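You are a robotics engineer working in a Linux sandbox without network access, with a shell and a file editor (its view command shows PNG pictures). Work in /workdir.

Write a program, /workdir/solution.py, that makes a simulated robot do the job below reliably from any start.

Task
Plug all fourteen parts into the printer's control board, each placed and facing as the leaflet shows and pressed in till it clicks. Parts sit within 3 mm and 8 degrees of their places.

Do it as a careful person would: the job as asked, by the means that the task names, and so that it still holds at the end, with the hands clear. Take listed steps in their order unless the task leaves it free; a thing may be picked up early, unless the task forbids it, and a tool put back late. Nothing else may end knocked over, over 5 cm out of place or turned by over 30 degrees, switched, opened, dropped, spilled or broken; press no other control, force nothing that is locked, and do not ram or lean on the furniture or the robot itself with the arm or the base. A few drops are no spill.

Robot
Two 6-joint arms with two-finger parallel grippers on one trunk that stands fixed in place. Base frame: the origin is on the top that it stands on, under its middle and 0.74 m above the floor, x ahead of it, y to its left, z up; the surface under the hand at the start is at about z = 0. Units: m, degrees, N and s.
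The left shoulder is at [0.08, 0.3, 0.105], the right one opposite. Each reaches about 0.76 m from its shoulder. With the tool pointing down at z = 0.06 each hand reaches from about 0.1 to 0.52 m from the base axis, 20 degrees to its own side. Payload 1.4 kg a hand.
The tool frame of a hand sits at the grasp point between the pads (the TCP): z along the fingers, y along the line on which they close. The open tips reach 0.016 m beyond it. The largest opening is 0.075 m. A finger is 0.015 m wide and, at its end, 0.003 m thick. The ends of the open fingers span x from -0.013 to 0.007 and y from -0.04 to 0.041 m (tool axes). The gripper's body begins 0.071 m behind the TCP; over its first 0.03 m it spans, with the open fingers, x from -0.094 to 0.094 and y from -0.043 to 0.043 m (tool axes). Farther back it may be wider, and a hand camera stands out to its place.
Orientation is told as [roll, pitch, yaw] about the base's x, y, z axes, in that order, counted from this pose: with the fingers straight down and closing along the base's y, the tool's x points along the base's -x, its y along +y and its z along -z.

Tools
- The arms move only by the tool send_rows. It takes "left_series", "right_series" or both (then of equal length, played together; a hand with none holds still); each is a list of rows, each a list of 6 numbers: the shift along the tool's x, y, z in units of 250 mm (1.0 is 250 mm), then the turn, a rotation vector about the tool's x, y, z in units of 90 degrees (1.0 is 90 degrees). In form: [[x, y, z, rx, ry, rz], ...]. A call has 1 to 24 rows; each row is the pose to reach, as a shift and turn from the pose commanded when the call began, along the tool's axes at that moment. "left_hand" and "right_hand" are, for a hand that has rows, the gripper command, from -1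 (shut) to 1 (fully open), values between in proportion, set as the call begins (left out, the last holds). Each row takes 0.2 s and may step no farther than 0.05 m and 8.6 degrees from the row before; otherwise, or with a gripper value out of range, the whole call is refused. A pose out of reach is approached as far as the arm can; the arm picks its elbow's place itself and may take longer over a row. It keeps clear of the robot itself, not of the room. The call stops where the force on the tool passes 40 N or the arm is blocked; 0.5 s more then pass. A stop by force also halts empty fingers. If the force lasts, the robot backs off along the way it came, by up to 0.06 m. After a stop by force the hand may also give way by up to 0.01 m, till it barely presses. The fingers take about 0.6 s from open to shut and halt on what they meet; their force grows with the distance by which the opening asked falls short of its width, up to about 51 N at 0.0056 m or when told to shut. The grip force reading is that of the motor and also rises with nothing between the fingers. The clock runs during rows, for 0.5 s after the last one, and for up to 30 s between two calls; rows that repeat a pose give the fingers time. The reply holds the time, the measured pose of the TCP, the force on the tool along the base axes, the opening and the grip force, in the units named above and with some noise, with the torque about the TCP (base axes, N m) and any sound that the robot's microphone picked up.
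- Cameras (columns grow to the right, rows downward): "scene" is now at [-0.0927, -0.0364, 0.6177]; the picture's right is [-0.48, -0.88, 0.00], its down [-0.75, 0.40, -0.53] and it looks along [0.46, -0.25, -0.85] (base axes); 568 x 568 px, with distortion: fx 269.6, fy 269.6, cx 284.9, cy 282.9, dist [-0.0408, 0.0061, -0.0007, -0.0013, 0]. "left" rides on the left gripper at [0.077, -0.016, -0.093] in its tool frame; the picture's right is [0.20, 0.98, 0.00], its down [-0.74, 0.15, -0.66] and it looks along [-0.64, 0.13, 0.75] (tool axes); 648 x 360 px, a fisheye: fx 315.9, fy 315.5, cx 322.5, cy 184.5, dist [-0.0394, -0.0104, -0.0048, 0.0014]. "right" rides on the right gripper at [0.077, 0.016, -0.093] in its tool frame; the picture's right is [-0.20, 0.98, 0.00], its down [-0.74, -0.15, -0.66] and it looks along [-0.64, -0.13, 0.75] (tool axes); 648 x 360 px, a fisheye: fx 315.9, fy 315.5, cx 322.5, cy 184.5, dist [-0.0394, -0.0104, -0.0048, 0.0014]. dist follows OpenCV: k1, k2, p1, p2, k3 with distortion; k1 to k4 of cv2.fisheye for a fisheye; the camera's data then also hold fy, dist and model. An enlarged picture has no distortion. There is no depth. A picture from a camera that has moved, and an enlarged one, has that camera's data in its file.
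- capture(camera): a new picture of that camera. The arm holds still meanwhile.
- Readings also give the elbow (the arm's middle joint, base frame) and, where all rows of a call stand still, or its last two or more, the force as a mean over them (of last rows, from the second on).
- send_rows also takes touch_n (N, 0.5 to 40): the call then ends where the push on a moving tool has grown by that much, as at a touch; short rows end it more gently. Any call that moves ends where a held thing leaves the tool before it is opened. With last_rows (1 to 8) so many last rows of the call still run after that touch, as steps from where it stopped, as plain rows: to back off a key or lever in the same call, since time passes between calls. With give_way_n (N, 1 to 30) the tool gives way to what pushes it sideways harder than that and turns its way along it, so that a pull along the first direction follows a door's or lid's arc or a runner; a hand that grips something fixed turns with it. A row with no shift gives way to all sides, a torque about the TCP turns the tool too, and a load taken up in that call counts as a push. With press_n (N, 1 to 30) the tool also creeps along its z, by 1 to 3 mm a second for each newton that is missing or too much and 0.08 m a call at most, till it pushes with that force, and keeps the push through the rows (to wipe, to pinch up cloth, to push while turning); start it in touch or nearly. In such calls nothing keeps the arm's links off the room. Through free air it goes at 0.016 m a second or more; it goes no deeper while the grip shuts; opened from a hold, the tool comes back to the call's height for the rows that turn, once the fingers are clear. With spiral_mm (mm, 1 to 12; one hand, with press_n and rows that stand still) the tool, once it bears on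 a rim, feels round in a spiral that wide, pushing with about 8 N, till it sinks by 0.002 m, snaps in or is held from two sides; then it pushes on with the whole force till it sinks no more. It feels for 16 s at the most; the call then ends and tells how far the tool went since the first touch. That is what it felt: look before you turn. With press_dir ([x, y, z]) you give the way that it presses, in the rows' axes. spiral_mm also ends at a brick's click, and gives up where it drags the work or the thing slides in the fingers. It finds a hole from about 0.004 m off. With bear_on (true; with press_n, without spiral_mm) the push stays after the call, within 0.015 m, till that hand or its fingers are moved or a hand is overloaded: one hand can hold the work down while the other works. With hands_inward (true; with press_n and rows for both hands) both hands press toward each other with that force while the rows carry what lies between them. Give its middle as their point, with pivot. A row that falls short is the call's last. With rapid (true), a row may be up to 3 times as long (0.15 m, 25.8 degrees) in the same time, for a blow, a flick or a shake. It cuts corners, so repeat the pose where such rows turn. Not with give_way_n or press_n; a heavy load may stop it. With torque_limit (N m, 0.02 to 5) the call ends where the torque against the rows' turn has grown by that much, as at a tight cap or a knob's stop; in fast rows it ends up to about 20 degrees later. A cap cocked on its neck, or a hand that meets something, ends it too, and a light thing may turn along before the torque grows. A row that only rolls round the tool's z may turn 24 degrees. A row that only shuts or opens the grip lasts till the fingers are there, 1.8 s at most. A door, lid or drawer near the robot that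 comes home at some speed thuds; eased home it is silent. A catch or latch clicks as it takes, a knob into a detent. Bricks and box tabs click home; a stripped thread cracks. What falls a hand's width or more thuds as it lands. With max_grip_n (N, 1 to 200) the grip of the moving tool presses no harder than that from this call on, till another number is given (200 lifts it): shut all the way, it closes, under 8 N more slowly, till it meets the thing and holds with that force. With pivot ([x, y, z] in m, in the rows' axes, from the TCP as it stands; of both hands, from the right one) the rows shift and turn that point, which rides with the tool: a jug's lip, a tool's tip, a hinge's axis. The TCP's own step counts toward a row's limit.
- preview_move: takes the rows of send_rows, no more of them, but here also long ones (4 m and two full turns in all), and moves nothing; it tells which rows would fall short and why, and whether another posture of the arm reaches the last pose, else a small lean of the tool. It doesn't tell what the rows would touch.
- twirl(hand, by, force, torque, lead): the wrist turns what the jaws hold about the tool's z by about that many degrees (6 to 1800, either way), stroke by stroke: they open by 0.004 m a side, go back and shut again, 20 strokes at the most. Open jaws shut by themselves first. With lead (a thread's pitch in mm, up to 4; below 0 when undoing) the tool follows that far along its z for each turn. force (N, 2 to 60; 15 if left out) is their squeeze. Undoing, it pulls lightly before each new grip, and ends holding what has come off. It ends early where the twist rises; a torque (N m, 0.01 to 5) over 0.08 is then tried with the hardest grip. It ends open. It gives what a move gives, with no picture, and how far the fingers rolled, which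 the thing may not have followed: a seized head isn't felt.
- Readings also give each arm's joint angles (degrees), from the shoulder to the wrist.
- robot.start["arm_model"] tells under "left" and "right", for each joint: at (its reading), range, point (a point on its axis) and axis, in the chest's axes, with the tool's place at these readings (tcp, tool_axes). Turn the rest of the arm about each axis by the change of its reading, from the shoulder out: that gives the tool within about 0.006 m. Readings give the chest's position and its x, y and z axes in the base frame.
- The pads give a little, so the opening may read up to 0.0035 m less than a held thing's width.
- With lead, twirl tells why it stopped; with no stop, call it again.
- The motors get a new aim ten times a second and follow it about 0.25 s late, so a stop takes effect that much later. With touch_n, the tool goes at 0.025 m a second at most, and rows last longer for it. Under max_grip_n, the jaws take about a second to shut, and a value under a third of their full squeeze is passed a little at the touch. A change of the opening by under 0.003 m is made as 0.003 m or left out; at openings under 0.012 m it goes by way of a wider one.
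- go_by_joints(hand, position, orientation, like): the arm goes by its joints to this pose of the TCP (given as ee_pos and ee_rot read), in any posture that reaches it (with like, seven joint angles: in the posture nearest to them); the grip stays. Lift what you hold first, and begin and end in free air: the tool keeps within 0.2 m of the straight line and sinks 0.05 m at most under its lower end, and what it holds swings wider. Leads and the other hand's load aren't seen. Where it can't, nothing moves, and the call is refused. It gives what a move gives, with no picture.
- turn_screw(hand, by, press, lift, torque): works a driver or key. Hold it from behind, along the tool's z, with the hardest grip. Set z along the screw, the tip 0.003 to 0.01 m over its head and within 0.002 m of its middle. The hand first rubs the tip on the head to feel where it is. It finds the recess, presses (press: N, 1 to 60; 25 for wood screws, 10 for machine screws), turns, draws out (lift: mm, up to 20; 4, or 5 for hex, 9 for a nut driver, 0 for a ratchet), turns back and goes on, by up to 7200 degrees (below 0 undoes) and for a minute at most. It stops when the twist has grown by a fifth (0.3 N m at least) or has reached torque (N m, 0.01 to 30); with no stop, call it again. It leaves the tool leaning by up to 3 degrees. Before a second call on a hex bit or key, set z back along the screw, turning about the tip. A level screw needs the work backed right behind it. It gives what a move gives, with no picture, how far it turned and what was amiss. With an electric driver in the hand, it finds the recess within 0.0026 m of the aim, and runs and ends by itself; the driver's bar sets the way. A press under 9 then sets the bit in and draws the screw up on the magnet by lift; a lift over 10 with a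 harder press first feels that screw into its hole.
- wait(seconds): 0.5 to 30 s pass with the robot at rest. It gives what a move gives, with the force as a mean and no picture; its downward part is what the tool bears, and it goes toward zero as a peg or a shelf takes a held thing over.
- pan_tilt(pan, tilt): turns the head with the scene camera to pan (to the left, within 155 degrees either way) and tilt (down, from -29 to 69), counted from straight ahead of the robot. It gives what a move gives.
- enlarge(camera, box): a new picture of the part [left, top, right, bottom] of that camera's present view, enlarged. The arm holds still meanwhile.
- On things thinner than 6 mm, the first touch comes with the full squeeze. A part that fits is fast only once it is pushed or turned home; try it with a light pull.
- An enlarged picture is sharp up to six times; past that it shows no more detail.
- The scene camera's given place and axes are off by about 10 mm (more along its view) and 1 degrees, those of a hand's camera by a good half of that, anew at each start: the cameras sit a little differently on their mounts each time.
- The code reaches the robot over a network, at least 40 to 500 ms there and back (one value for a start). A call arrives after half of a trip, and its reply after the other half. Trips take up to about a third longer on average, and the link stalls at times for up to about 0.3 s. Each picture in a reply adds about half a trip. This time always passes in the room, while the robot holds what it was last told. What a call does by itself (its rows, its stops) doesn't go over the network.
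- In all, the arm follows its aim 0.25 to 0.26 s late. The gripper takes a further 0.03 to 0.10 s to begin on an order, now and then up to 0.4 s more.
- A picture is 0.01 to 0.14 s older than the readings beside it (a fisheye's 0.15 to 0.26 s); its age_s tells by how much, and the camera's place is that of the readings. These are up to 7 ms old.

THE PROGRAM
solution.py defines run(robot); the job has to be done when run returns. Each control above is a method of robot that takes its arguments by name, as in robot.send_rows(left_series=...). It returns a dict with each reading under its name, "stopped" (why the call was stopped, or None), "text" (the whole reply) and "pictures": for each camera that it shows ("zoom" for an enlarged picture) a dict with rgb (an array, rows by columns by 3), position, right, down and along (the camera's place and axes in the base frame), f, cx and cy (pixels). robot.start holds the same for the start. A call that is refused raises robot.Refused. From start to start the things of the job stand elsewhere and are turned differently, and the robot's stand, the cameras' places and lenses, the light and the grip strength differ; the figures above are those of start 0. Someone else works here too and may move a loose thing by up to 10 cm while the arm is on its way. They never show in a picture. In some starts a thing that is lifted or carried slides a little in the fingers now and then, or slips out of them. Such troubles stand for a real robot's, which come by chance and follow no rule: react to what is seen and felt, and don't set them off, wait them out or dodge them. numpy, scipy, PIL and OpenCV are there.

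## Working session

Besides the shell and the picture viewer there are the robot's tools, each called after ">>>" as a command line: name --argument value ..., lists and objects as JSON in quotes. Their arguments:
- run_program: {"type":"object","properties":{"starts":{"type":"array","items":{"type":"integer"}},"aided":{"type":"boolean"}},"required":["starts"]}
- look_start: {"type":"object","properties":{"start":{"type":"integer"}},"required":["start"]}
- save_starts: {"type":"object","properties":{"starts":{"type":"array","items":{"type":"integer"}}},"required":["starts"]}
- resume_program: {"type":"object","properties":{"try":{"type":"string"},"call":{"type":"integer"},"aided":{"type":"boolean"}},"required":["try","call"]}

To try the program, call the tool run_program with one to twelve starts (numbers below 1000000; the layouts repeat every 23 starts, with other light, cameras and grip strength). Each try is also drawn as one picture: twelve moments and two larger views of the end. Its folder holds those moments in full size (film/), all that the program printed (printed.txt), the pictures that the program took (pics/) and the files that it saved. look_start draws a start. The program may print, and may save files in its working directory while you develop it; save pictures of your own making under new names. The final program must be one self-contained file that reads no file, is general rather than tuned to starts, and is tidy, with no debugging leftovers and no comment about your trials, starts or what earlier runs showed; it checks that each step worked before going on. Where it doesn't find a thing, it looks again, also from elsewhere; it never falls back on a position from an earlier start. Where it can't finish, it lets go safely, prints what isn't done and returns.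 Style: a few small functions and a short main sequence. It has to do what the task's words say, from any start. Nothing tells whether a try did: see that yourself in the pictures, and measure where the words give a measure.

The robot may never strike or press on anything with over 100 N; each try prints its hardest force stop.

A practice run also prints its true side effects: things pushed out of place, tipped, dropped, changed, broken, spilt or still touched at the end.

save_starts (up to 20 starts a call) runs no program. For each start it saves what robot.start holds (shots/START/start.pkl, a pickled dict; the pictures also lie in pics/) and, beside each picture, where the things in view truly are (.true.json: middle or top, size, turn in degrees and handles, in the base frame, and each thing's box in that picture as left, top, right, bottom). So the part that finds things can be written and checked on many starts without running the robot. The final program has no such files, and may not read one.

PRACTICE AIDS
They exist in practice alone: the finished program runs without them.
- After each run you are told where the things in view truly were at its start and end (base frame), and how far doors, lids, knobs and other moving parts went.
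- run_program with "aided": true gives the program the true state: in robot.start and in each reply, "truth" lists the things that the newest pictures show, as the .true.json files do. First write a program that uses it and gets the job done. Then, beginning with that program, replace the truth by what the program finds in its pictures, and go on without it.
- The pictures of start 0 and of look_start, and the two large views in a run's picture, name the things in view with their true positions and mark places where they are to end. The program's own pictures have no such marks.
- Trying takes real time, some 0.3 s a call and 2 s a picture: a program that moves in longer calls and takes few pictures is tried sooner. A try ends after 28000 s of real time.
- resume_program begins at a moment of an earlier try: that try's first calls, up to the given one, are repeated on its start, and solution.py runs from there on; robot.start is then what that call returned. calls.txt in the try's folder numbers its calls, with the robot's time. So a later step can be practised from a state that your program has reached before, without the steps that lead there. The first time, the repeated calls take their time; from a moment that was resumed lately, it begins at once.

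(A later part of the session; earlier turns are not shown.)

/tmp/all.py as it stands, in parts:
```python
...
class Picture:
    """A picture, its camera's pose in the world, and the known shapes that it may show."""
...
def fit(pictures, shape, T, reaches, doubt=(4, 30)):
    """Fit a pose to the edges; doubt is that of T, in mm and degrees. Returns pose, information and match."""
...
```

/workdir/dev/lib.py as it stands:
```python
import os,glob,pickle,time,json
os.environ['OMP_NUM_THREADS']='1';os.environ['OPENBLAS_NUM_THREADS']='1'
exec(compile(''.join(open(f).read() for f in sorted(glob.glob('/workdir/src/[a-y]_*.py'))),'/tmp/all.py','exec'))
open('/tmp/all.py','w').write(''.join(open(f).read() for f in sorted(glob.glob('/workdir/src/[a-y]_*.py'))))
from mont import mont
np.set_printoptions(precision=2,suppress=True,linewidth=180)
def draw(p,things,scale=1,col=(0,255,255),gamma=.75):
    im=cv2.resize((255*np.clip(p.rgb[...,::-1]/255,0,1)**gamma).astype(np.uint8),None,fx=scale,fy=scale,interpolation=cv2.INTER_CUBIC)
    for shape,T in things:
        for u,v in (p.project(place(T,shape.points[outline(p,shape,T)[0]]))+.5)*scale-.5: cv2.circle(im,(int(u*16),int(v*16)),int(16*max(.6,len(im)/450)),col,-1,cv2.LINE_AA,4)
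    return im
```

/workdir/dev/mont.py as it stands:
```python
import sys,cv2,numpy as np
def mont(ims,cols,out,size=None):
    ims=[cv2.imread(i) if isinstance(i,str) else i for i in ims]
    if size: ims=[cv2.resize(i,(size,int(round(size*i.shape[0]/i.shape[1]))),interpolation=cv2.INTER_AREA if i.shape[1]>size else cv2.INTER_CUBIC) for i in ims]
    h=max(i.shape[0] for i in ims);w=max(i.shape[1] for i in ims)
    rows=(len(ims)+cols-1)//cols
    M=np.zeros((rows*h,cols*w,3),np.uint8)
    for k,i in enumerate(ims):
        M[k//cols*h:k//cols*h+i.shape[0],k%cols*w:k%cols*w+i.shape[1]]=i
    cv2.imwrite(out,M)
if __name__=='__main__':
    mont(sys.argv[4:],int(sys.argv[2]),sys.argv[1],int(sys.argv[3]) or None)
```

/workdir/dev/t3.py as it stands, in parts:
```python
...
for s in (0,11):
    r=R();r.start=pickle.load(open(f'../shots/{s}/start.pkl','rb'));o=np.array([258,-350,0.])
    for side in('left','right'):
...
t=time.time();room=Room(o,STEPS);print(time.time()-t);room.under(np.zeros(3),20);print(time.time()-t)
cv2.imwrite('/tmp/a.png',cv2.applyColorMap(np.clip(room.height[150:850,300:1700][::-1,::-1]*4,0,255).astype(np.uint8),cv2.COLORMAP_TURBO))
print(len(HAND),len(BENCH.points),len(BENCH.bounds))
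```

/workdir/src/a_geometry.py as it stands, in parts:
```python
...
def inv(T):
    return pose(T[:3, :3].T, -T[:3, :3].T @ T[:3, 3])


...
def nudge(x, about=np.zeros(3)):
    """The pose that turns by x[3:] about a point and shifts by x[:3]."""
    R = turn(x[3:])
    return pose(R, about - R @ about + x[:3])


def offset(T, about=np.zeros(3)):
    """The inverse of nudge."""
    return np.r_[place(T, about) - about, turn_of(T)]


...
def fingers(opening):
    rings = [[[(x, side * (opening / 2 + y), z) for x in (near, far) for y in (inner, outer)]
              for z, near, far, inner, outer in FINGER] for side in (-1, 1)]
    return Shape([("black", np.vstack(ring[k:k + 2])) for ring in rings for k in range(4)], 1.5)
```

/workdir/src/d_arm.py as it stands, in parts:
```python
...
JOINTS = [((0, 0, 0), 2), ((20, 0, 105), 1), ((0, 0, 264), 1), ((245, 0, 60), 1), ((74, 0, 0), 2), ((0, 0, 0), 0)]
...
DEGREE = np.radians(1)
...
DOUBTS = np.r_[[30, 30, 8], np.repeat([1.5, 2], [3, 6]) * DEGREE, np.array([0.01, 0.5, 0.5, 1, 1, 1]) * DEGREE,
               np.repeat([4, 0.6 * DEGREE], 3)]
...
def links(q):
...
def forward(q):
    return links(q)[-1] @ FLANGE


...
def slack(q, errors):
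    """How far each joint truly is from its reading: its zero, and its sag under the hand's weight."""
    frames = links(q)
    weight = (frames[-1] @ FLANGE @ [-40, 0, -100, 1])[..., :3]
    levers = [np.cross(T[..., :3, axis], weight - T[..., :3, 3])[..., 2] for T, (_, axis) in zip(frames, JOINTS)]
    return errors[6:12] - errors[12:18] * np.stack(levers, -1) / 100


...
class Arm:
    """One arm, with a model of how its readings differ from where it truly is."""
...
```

>>> run_program --starts '[1,3,2]'

```text
start 1: the program crashed; ended at 140 s after 74 calls; force stops 0; side effects: none; picture: runs/014_start1/film.png
truly, at the start (base frame, m): stepper driver middle [0.288, -0.04, 0.016], turned 102.0 degrees; stepper driver middle [0.3, -0.095, 0.018], turned -168.0 degrees; stepper driver middle [0.237, -0.153, 0.016], turned 165.0 degrees; stepper driver middle [0.241, -0.482, 0.016], turned 24.0 degrees; stepper driver middle [0.271, -0.156, 0.02], turned 99.0 degrees; red blade fuse middle [0.43, -0.168, 0.011], turned -112.0 degrees; blue blade fuse middle [0.374, -0.085, 0.011], turned -145.0 degrees; yellow blade fuse middle [0.404, -0.324, 0.011], turned 43.0 degrees; terminal block middle [0.112, -0.248, 0.007], turned 86.0 degrees; terminal block middle [0.211, -0.074, 0.015], turned -122.0 degrees; heater relay middle [0.279, -0.559, 0.016], turned -125.0 degrees; wireless card middle [0.268, -0.52, 0.027], turned -90.0 degrees; firmware stick middle [0.213, -0.52, 0.031], turned -90.0 degrees; board fan middle [0.268, -0.605, 0.02], turned -90.0 degrees; drop off tray middle [0.458, 0.27, 0.03], turned -90.0 degrees; electronics board middle [0.298, -0.35, 0.01], turned -90.0 degrees
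truly, at the end (base frame, m): stepper driver middle [0.288, -0.04, 0.016], turned 102.0 degrees; stepper driver middle [0.3, -0.095, 0.018], turned -168.0 degrees; stepper driver middle [0.237, -0.153, 0.016], turned 165.0 degrees; stepper driver middle [0.241, -0.482, 0.016], turned 24.0 degrees; stepper driver middle [0.271, -0.156, 0.02], turned 99.0 degrees; red blade fuse middle [0.43, -0.168, 0.011], turned -112.0 degrees; blue blade fuse middle [0.374, -0.085, 0.011], turned -145.0 degrees; yellow blade fuse middle [0.404, -0.324, 0.011], turned 43.0 degrees; terminal block middle [0.112, -0.248, 0.007], turned 86.0 degrees; terminal block middle [0.211, -0.074, 0.015], turned -122.0 degrees; wireless card middle [0.268, -0.52, 0.027], turned -90.0 degrees; firmware stick middle [0.213, -0.52, 0.031], turned -90.0 degrees; board fan middle [0.268, -0.605, 0.02], turned -90.0 degrees; control board case middle [0.258, -0.35, 0.023], turned -90.0 degrees; electronics board middle [0.298, -0.35, 0.01], turned -90.0 degrees; drop off tray middle [0.458, 0.27, 0.03], turned -90.0 degrees
.3 -1.1 -3.5] [ 2.1 -2.2  5.3 -0.4 -0.3 -0.3] [ 2.4 -0.9  5.7 -0.5 -0.3  0. ] after [ 0.   0.   0.1 -0.   0.   0. ]
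[-88.  -3.  38.  74.  40.   2.] match 0.54 [ -7.2   2.5 -11.   -0.6   0.2   0. ] [-7.1  1.3 -1.3 -0.4  0.6 -0. ] [-7.2  1.1 -2.  -0.4  0.3  0. ] after [-0.4  0.2  1.   0.1  0.2  0. ]
[-96. -42.  57.  65.  40.  31.] match 0.51 [  2.1  -0.8 -10.    0.4  -0.3  -0.3] [ 1.7 -0.1 -1.3  0.3 -0.3 -0.1] [ 2.1  1.  -0.7  0.4 -0.3  0.2] after [ 0.2 -0.2 -0.3  0.1 -0.2  0. ]
[-61. -57.  67.  43.  25.  90.] match 0.53 [  2.9  -3.3 -13.7  -0.2  -0.4   0.1] [-1.5  2.  -2.9  0.5  0.3  0.2] [-1.3  2.9 -2.4  0.6  0.1  0.4] after [ 0.   0.1 -0.4 -0.  -0.   0.1]
[-15. -30.  38.  83.  -0. 105.] match 0.52 [-13.3   1.3 -14.8  -0.    2.1  -0. ] [-0.5 -0.  -0.6 -0.3 -0.2  0.1] [-0.2  0.5 -0.5 -0.2 -0.1  0.1] after [-0.1  0.1 -0.1 -0.2 -0.2  0.1]
[-68.  -8.  39.  70.  34. 103.] match 0.44 [ 3.1 -2.9  2.4  0.1 -0.9 -0.7] [-0.4 -1.1 -0.1 -0.1  0.  -0.2] [-0.6 -0.5  0.3 -0.1  0.1 -0.1] after [-0.3 -0.4  0.3 -0.  -0.  -0. ]
[ 25.  15.   9.  84. -22.  -5.] match 0.52 [-7.  -3.8 -0.3 -0.9  1.9  0.5] [-1.2 -0.5  1.5 -0.3  0.8  0.3] [-1.2 -1.1  1.5 -0.3  0.7  0.1] after [-0.5 -0.3  1.2 -0.1  0.4  0.1]
[ 64. -16.  45.  79. -31. -26.] match 0.48 [ 3.   2.9  1.4 -0.   0.1  1.3] [0.4 1.2 1.1 0.1 0.2 0.3] [ 0.5 -0.2  1.   0.1  0.3  0. ] after [ 0.1 -0.2  0.5  0.1  0.3  0. ]
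[ 14. -20.  32.  78.  -0. -46.] match 0.48 [ -4.9  -0.8 -12.7  -0.    1.   -0.1] [-0.6  0.  -0.7  0.1  0.1 -0.2] [-0.5 -0.8 -0.2  0.   0.3 -0.2] after [-0.3 -0.4  0.1 -0.   0.1 -0.2]
[  14.   10.   26.   84.  -34. -105.] match 0.51 [-0.6 -2.8  0.5 -1.1  1.8  2.6] [-0.6 -0.1  0.2 -0.4  0.1  0.2] [-1.   0.2  0.  -0.4 -0.2  0.2] after [-0.6  0.2 -0.  -0.4 -0.2  0.2]
[ -13.  -35.   47.   57.   -5. -106.] match 0.54 [ 1.5 -0.4 -6.4  0.  -0.3 -0.3] [ 0.9 -0.6  1.3 -0.1 -0.2 -0.3] [ 1.  -0.9  1.1 -0.2 -0.1 -0.2] after [ 0.3 -0.7  0.8 -0.2 -0.  -0.2]
Traceback (most recent call last):
  File "solution.py", line 782, in run
    q0 = arm.q; arm.travel(room, chosen.pop(k), 75); out = []; E = np.eye(4)
                ~~~~~~~~~~^^^^^^^^^^^^^^^^^^^^^^^^^
  File "solution.py", line 741, in travel
    raise Hitch(f"the arm didn't get there ({reply['stopped']})")
<run_path>.Hitch: the arm didn't get there (None)

start 3: the program crashed; ended at 203 s after 97 calls; force stops 0; side effects: none; picture: runs/014_start3/film.png
truly, at the start (base frame, m): stepper driver middle [0.179, 0.155, 0.016], turned 116.0 degrees; stepper driver middle [0.389, 0.143, 0.016], turned -101.0 degrees; stepper driver middle [0.406, -0.09, 0.016], turned -141.0 degrees; stepper driver middle [0.42, 0.021, 0.016], turned 60.0 degrees; stepper driver middle [0.373, -0.151, 0.016], turned -140.0 degrees; red blade fuse middle [0.361, -0.068, 0.011], turned -12.0 degrees; blue blade fuse middle [0.301, 0.136, 0.011], turned -167.0 degrees; yellow blade fuse middle [0.28, -0.022, 0.011], turned -18.0 degrees; terminal block middle [0.118, -0.187, 0.007], turned 36.0 degrees; terminal block middle [0.144, -0.253, 0.007], turned 18.0 degrees; heater relay middle [0.372, -0.289, 0.016], turned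 -47.0 degrees; wireless card middle [0.268, -0.32, 0.027], turned -90.0 degrees; firmware stick middle [0.213, -0.32, 0.031], turned -90.0 degrees; board fan middle [0.268, -0.405, 0.02], turned -90.0 degrees; site model leaflet middle [0.572, -0.375, 0.133], turned -90.0 degrees; drop off tray middle [0.458, 0.47, 0.03], turned -90.0 degrees
truly, at the end (base frame, m): stepper driver middle [0.179, 0.155, 0.016], turned 116.0 degrees; stepper driver middle [0.389, 0.143, 0.016], turned -101.0 degrees; stepper driver middle [0.406, -0.09, 0.016], turned -141.0 degrees; stepper driver middle [0.42, 0.021, 0.016], turned 60.0 degrees; stepper driver middle [0.373, -0.151, 0.016], turned -140.0 degrees; red blade fuse middle [0.361, -0.068, 0.011], turned -12.0 degrees; blue blade fuse middle [0.301, 0.136, 0.011], turned -167.0 degrees; yellow blade fuse middle [0.28, -0.022, 0.011], turned -18.0 degrees; terminal block middle [0.118, -0.187, 0.007], turned 36.0 degrees; terminal block middle [0.144, -0.253, 0.007], turned 18.0 degrees; heater relay middle [0.372, -0.289, 0.016], turned -45.0 degrees; wireless card middle [0.268, -0.32, 0.027], turned -90.0 degrees; firmware stick middle [0.213, -0.32, 0.031], turned -90.0 degrees; board fan middle [0.268, -0.405, 0.02], turned -90.0 degrees; control board case middle [0.258, -0.15, 0.023], turned -90.0 degrees; electronics board middle [0.298, -0.15, 0.01], turned -90.0 degrees
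.   5.] match 0.61 [ 2.6 -2.1 -3.5 -0.5 -0.5 -0.2] [-1.2 -0.4 -0.7 -0.1  0.5 -0.2] [-1.3 -0.3 -1.7 -0.1  0.3 -0.1] after [ 0.1 -0.4 -0.2 -0.1 -0.  -0.1]
[  9. -10.  41.  38.  36.  50.] match 0.59 [ 3.9  2.1 -0.1  0.1 -0.8  0. ] [-0.4  1.4  0.2  0.   0.1  0.2] [0.2 1.2 0.1 0.1 0.1 0.2] after [ 0.   0.4 -0.1  0.1  0.   0.2]
[10. 20.  7. 80. 32. 90.] match 0.44 [-1.2  1.2 -0.  -0.  -0.1  0.1] [-0.3  1.3  1.2  0.1 -0.   0. ] [ 0.7  0.1  1.4  0.3 -0.1 -0.2] after [ 0.4 -0.   0.9  0.2 -0.1 -0.2]
[ 38. -13.  32.  54.  -8. 111.] match 0.63 [ 5.3 -0.1  1.7 -0.2 -1.3 -0.8] [-0.3  1.  -0.4  0.  -0.  -0. ] [-0.2  0.7 -0.7  0.1  0.  -0.1] after [-0.1  0.5 -0.5  0.  -0.  -0.1]
[-10. -55.  67.  39.  22.  95.] match 0.56 [ 1.7  0.5 -0.6 -0.1 -0.5  0.2] [-2.3  1.  -1.9  0.   0.5  0.2] [-1.5 -0.2 -1.1 -0.1  0.5  0.1] after [-0.7 -0.1 -0.6 -0.1  0.3  0.1]
[-19. -20.  42.  79.  26. 110.] match 0.51 [ 3.  -1.5 -1.9 -0.  -0.9 -0.4] [ 1.4 -0.7  1.3  0.  -0.7 -0.3] [ 0.5 -0.   1.4  0.  -0.7 -0. ] after [ 0.3 -0.   1.3  0.1 -0.6 -0. ]
[ 33. -67.  64.  52.  -4. 110.] match 0.47 [ 2.   2.   0.7  0.  -0.1  0.1] [-1.8 -0.3 -1.7 -0.3  0.6  0.2] [-1.7  0.2 -1.4 -0.2  0.7  0.1] after [-0.8  0.4 -0.7 -0.1  0.5  0.1]
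[[16.93 -3.74 -0.97 -0.14 -0.64  0.05]
 [ 0.08 -0.6   1.1  -0.01 -0.31 -0.71]
 [ 0.    0.21 -0.06  0.3  -0.08 -0.19]
 [-2.15  5.12  3.47  0.25 -0.58 -0.14]]
[(-1.8, 1.7, None), (-1.7, 4.5, None), (-1.9, 6.7, None), (-2.5, 12.3, None), (-3.6, 23.0, None)]
[(-1.6, 1.9, None), (-1.8, 4.7, None), (-2.0, 8.1, None), (-2.7, 16.5, None), (-5.8, 27.7, None)]
Traceback (most recent call last):
  File "solution.py", line 797, in run
    T = pose(spin(2, yaw) @ DOWN, (*xy, PCB + 15.7 + 8)); arm.travel(room, arm.solve(shift((0, 0, 30)) @ T), 0)
                                                          ~~~~~~~~~~^^^^^^^^^^^^^^^^^^^^^^^^^^^^^^^^^^^^^^^^^^^
  File "solution.py", line 737, in travel
    ways = [steps([self.aim, *[raised(self.aim, lift)] * 2, *[raised(goal, lift)] * 2, goal])
            ~~~~~^^^^^^^^^^^^^^^^^^^^^^^^^^^^^^^^^^^^^^^^^^^^^^^^^^^^^^^^^^^^^^^^^^^^^^^^^^^^
  File "solution.py", line 641, in steps
    rows += list(np.linspace(a, b, int(size * 20) + 2)[1:])
                                   ~~~^^^^^^^^^^^
ValueError: cannot convert float NaN to integer

start 2: the program ran to its end; ended at 248 s after 106 calls; force stops 0; side effects: none; picture: runs/014_start2/film.png
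truly, at the start (base frame, m): stepper driver middle [0.297, -0.03, 0.016], turned -104.0 degrees; stepper driver middle [0.434, -0.046, 0.016], turned 82.0 degrees; stepper driver middle [0.387, -0.139, 0.022], turned 9.0 degrees; stepper driver middle [0.465, -0.137, 0.016], turned 100.0 degrees; stepper driver middle [0.349, -0.159, 0.016], turned -69.0 degrees; red blade fuse middle [0.472, -0.096, 0.011], turned -66.0 degrees; blue blade fuse middle [0.267, 0.047, 0.003], turned 24.0 degrees; yellow blade fuse middle [0.303, -0.148, 0.011], turned 96.0 degrees; terminal block middle [0.15, -0.161, 0.007], turned -141.0 degrees; terminal block middle [0.199, -0.118, 0.012], turned -19.0 degrees; heater relay middle [0.455, -0.201, 0.016], turned -54.0 degrees; wireless card middle [0.318, -0.47, 0.027], turned -90.0 degrees; firmware stick middle [0.263, -0.47, 0.031], turned -90.0 degrees; board fan middle [0.318, -0.555, 0.02], turned -90.0 degrees; electronics board middle [0.348, -0.3, 0.01], turned -90.0 degrees; control board case middle [0.308, -0.3, 0.023], turned -90.0 degrees
truly, at the end (base frame, m): stepper driver middle [0.298, -0.03, 0.016], turned -104.0 degrees; stepper driver middle [0.434, -0.046, 0.016], turned 82.0 degrees; stepper driver middle [0.387, -0.139, 0.022], turned 9.0 degrees; stepper driver middle [0.465, -0.137, 0.016], turned 100.0 degrees; stepper driver middle [0.349, -0.159, 0.016], turned -69.0 degrees; red blade fuse middle [0.472, -0.096, 0.011], turned -66.0 degrees; blue blade fuse middle [0.267, 0.047, 0.003], turned 24.0 degrees; yellow blade fuse middle [0.303, -0.148, 0.011], turned 96.0 degrees; terminal block middle [0.15, -0.161, 0.007], turned -141.0 degrees; terminal block middle [0.199, -0.118, 0.012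], turned -18.0 degrees; heater relay middle [0.455, -0.201, 0.016], turned -52.0 degrees; wireless card middle [0.318, -0.47, 0.027], turned -90.0 degrees; control board case middle [0.308, -0.3, 0.023], turned -90.0 degrees; electronics board middle [0.348, -0.3, 0.01], turned -90.0 degrees; drop off tray middle [0.508, 0.32, 0.03], turned -90.0 degrees; control board leaflet middle [0.622, -0.075, 0.133], turned -90.0 degrees
-0.4  0. ] [13.3 -5.1  5.2  0.  -0.2 -0.4] after [-0.2 -0.1  0.3 -0.1  0.1 -0.2]
[ 54. -43.  58.  57. -31. -91.] match 0.55 [ 3.7  7.1  5.8  0.2 -0.6  1.1] [ 1.6  5.   4.7  0.3 -0.4  0.4] [ 1.3  3.3  4.3  0.3 -0.3  0.1] after [-0.2  0.   0.5 -0.1 -0.1 -0. ]
[  21.   17.   17.   81.  -37. -114.] match 0.45 [-1.  -3.6  1.4  0.2 -0.3  0.2] [-0.2 -3.5  0.6  0.1 -0.6  0.1] [-0.5 -2.8  0.8  0.2 -0.8  0.2] after [-0.  -0.2  0.1  0.1 -0.1 -0.1]
[ -6.   6.  10.  75.  -0. -96.] match 0.53 [ 3.3 -1.7 -0.   0.1 -1.  -0.3] [ 1.2 -1.3  0.2  0.1 -0.6 -0.3] [ 1.2 -0.6  0.1 -0.  -0.5  0.1] after [ 0.1  0.1 -0.1  0.  -0.2  0.1]
[  -5.  -22.   40.   50.   -2. -112.] match 0.47 [ 4.2 -1.2  1.7 -0.3 -0.7  0.5] [ 0.  -0.4  0.5  0.   0.   0.1] [ 0.4 -0.2  0.6  0.1  0.1  0.1] after [ 0.  -0.1  0.3  0.   0.1  0.1]
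[-53.  20.  12.  83.  37.  -9.] match 0.44 [ 0.8 -3.6 -0.2 -0.3  0.3 -0.5] [ 0.4 -2.8  0.3 -0.2  0.3 -0.4] [ 0.2 -2.1  0.8 -0.2  0.3 -0.2] after [-0.3 -0.8  0.5 -0.1  0.3 -0. ]
[-24. -14.  44.  41.  37.  46.] match 0.62 [ 5.  -2.7  0.3 -0.7 -0.6 -0.3] [ 1.7 -0.8 -0.6 -0.4 -0.  -0.2] [ 1.6 -1.  -1.2 -0.4 -0.1 -0.2] after [ 0.4 -0.1 -0.9 -0.3 -0.1 -0.1]
[-62. -52.  65.  49.  34.  74.] match 0.58 [-0.1 -0.9  0.5  0.7  0.1 -0.7] [-0.6 -0.7 -1.   0.3  0.  -0.4] [-1.1  0.2 -1.6  0.4  0.5 -0.1] after [-0.3 -0.2 -0.6  0.1  0.2 -0.1]
[-26. -41.  61.  30.   5.  99.] match 0.60 [ 1.5 -0.7  0.8 -0.3 -0.5 -0.2] [ 0.3  0.4  0.3 -0.1 -0.2 -0.1] [ 0.3  0.2  0.6 -0.1 -0.3 -0.1] after [ 0.   0.1  0.4 -0.  -0.2 -0.1]
[ 10. -36.  44.  64.  -8. 114.] match 0.67 [-4.  -3.4 -0.2 -0.6  0.3 -0.4] [ 0.2 -0.4  1.8 -0.3 -0.4  0. ] [ 0.3 -0.7  1.6 -0.2 -0.4 -0. ] after [ 0.  -0.4  1.  -0.1 -0.2 -0. ]
[ 0.  5. 11. 75. -0. 90.] match 0.50 [-2.8  1.   0.3  0.3  0.3  0.6] [ 0.2 -0.6 -0.2 -0.  -0.4 -0.3] [ 0.8  0.2 -0.4 -0.2 -0.4 -0.1] after [ 0.4  0.1 -0.3 -0.1 -0.3 -0.1]
[-46.  13.  17.  75.  32.  94.] match 0.46 [ 1.2  0.3  1.9  0.2 -0.3 -0.3] [-0.5 -0.8  0.4 -0.1 -0.2 -0.2] [-0.5 -0.   0.  -0.3 -0.1  0.1] after [-0.4 -0.   0.1 -0.2 -0.1  0.1]
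[[  1.9  -18.48  -0.09  -0.24  -0.93  -0.14]
 [ -0.25  -0.85   0.    -1.55   1.3    1.45]
 [ -0.     0.48   0.05   0.65   1.19  -0.02]
 [ -5.35   2.18  -6.67  -0.17  -0.47   0.09]]
[(0.5, 3.7, None), (0.3, 5.6, None), (0.2, 10.2, None), (-0.2, 17.3, None), (-2.1, 28.2, None)]
[(0.9, 4.6, None), (0.8, 6.3, None), (0.7, 9.5, None), (0.2, 20.2, None), (-3.2, 29.7, None)]
[(0.4, 2.9, None), (0.3, 5.5, None), (0.2, 7.3, None), (-0.0, 16.0, None), (-3.0, 25.6, None)]
```

```bash
cd /workdir/dev; tail -4 ../runs/014_start1/calls.txt; cat > a5.py <<'E'
from lib import *
D=pickle.load(open('../runs/014_start2/log.pkl','rb'))
def jac(q):
    F=links(q);p=forward(q)[:3,3];return np.array([np.r_[np.cross(T[:3,a],p-T[:3,3])/1000,T[:3,a]] for T,(_,a) in zip(F,JOINTS)]).T
dq=np.array([a-q for a,q,_,_ in D['K']]);tau=np.array([-jac(q).T@np.r_[f,t] for _,q,f,t in D['K']])
for j in range(6):
    k,b=np.polyfit(dq[:,j],tau[:,j],1);print(j,'kp',round(k,1),'offset deg',round(np.degrees(-b/k),2),'res deg',round(np.degrees(np.std(tau[:,j]-k*dq[:,j]-b)/k),2),'range',np.degrees(abs(dq[:,j]).max()).round(1))
for mode in (1,2):
  for extra in ('none','dir','sign','scale','links'):
    L=[e for e in D['log'] if e['mode']==mode];q=np.array([e['q'] for e in L]);seen=np.array([inv(e['camera']) for e in L]);d=np.array([np.sign(e['aim']-e['q']) for e in L])
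    lev=-slack(q,np.r_[np.zeros(12),np.ones(6)])
    def miss(x):
        e=x[:24]*DOUBTS;ex=x[24:]*DEGREE;qq=q+slack(q,e)+dict(none=0,dir=.3*ex*d,sign=.3*ex*np.tanh(lev*10),scale=.5*ex*(q-q.mean(0)),links=0)[extra]
        T=D['foot']@nudge(e[:6])@forward(qq)
        if extra=='links':
            F=links(qq);T[:,:3,3]+=F[1][:,:3,2]*x[24]+F[2][:,:3,0]*x[25]+F[3][:,:3,0]*x[26]+F[0][:,:3,0]*x[27]+F[2][:,:3,1]*x[28]+F[4][:,:3,1]*x[29]
        return np.array([offset(M,np.array([0,0,25.])) for M in T@nudge(e[18:])@D['mount']@seen])/np.repeat([1,DEGREE],3)
    s=least_squares(lambda x:np.r_[(miss(x)/[.3,.3,.3,.15,.15,.15]).ravel(),x],np.zeros(30));print(mode,extra,miss(s.x).std(0),round(s.cost),s.x[24:],(s.x[:24]*DOUBTS)[18:21])
E
python3 a5.py
```

```text
71 131.8 s capture
72 137.8 s send_rows
73 137.8 s capture
74 140.5 s send_rows
0 kp 50.5 offset deg -0.08 res deg 0.37 range 0.6
1 kp 67.6 offset deg -0.21 res deg 0.51 range 4.7
2 kp 82.6 offset deg 0.17 res deg 0.33 range 4.0
3 kp 9.8 offset deg -0.29 res deg 3.14 range 7.1
4 kp 7.9 offset deg -0.18 res deg 1.64 range 1.1
5 kp 4.3 offset deg -0.33 res deg 1.22 range 0.8
1 none [0.34 0.5  0.36 0.13 0.17 0.19] 65 [0. 0. 0. 0. 0. 0.] [-5.24  2.58 -8.43]
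1 dir [0.32 0.36 0.3  0.14 0.17 0.11] 46 [-0.37 -0.18 -0.12 -0.08 -0.07 -0.38] [-5.38  2.51 -8.46]
1 sign [0.27 0.47 0.36 0.13 0.15 0.17] 58 [-0.    0.04 -0.07 -0.43 -0.4  -1.7 ] [-5.17  2.58 -8.16]
1 scale [0.33 0.46 0.29 0.13 0.16 0.14] 55 [-0.36  0.31 -0.71  0.37 -1.11 -0.03] [-5.3   2.55 -9.07]
1 links [0.34 0.46 0.32 0.13 0.16 0.2 ] 62 [-0.74 -0.17  0.84 -0.3   0.22 -0.46] [-5.24  2.6  -9.47]
2 none [0.37 0.41 0.55 0.15 0.19 0.09] 68 [0. 0. 0. 0. 0. 0.] [-5.24  2.3  -6.95]
2 dir [0.33 0.39 0.54 0.14 0.18 0.07] 62 [ 0.38 -0.15 -0.   -0.04  0.02  0.16] [-5.19  2.32 -7.5 ]
2 sign [0.31 0.36 0.57 0.15 0.18 0.08] 62 [ 0.    0.06 -0.01 -0.55 -0.32 -0.57] [-5.2   2.28 -6.75]
2 scale [0.27 0.39 0.47 0.13 0.2  0.08] 58 [ 0.21  1.15 -0.66  0.12 -0.54 -0.  ] [-5.27  2.31 -7.74]
2 links [0.3  0.38 0.48 0.13 0.17 0.09] 57 [-0.99  0.77 -0.01  1.03  0.1  -0.41] [-5.16  2.41 -8.  ]
```

View /workdir/runs/014_start1/film.png

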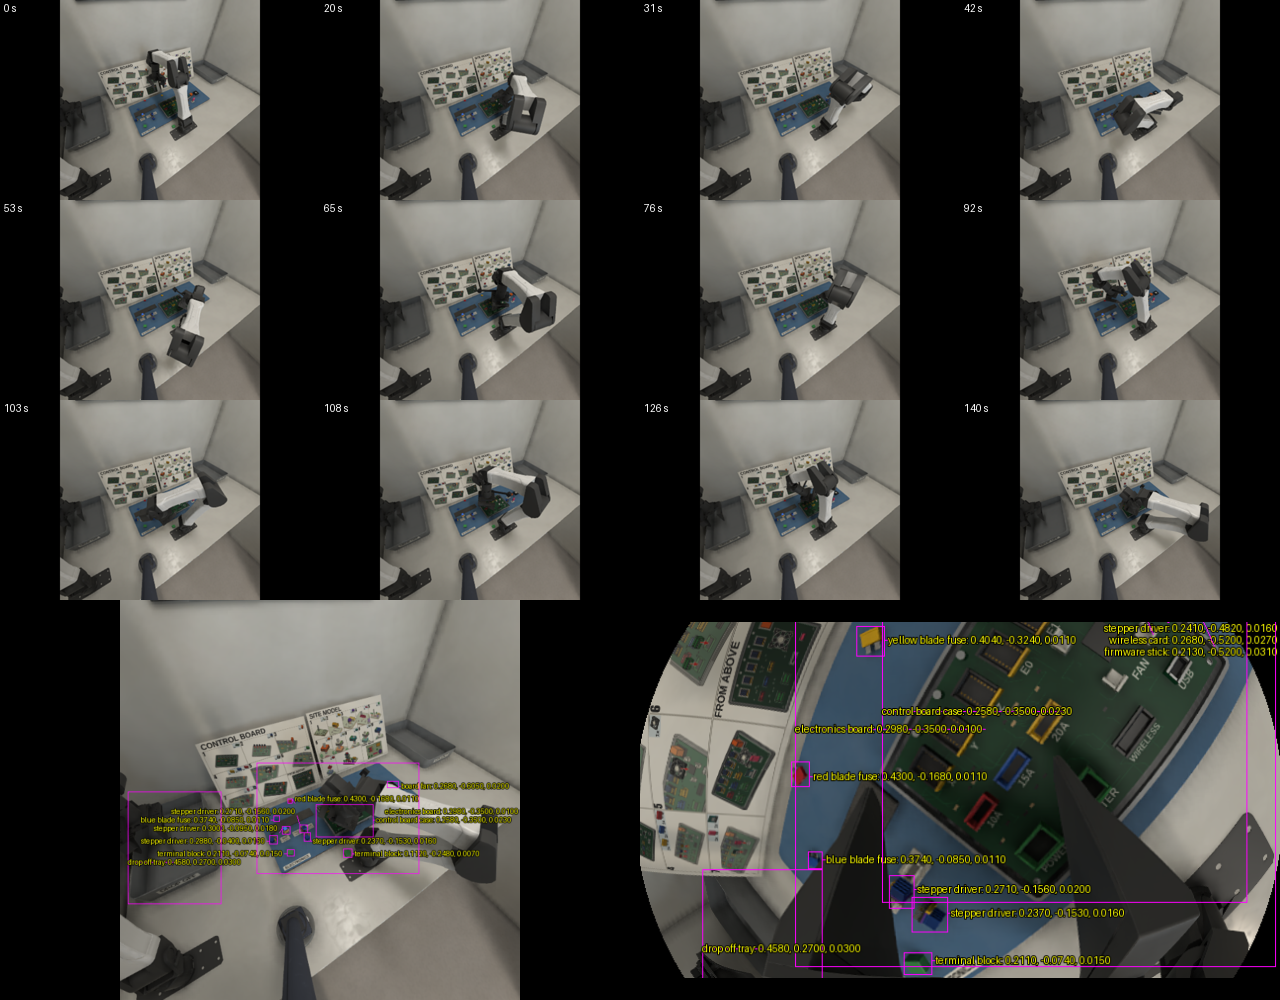

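```bash
cd /workdir/dev; grep -A4 '^\[\[' ../runs/014_start[23]/printed.txt | grep -E 'start.*\]\]'; cat > a6.py <<'E'
from lib import *
class R: pass
def load(f):
    d=json.load(open(f[:-4]+'.json'));d['rgb']=cv2.imread(f)[...,::-1];return d
ims=[]
for s in (1,2,3):
    r=R();r.start=pickle.load(open(f'../shots/{s}/start.pkl','rb'));a=Arm(r,'right',np.zeros(3))
    P=[Picture(load(f),a.gains,a.mount) for f in sorted(glob.glob(f'../runs/014_start{s}/pics/*_right.png'))[3::3]];X=[]
    for p in P:
        T,I,m=fit([p],fingers(75),np.eye(4),(9,6,4,2.5,1.5,1,.6),(6,1));X.append(np.r_[offset(inv(T))/np.repeat([1,DEGREE],3),m])
    X=np.array(X);print(s,np.median(X,0),X.std(0))
    T,I,m=fit(P,fingers(75),np.eye(4),(9,6,4,2.5,1.5,1,.6),(6,1));print('  all',offset(inv(T))/np.repeat([1,DEGREE],3),m)
    ims+=[draw(p,[(fingers(75),T)],3)[350:,350:1800] for p in P[:5:4]]
mont(ims,2,'/tmp/a.png',950)
E
python3 a6.py
```

```text
../runs/014_start2/printed.txt- [ -5.35   2.18  -6.67  -0.17  -0.47   0.09]]
../runs/014_start3/printed.txt- [-2.15  5.12  3.47  0.25 -0.58 -0.14]]
1 [-3.95 -1.04  7.74 -0.11 -1.1  -0.11  0.36] [0.17 0.09 0.27 0.28 0.18 0.23 0.04]
  all [-4.08 -1.11  8.   -0.21 -1.52 -0.29] 0.3452709
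2 [-6.1  -0.14 -1.7   1.07 -0.49 -0.09  0.32] [0.33 0.14 0.13 0.1  0.23 0.28 0.04]
  all [-6.59  0.27 -1.48  1.41 -0.98  0.94] 0.29421365
3 [-2.29  4.43 10.21  0.68 -1.23  0.08  0.34] [1.02 0.84 2.61 0.58 0.41 0.56 0.09]
  all [-5.06  4.07 10.37  2.01 -1.66  1.95] 0.28017426
```

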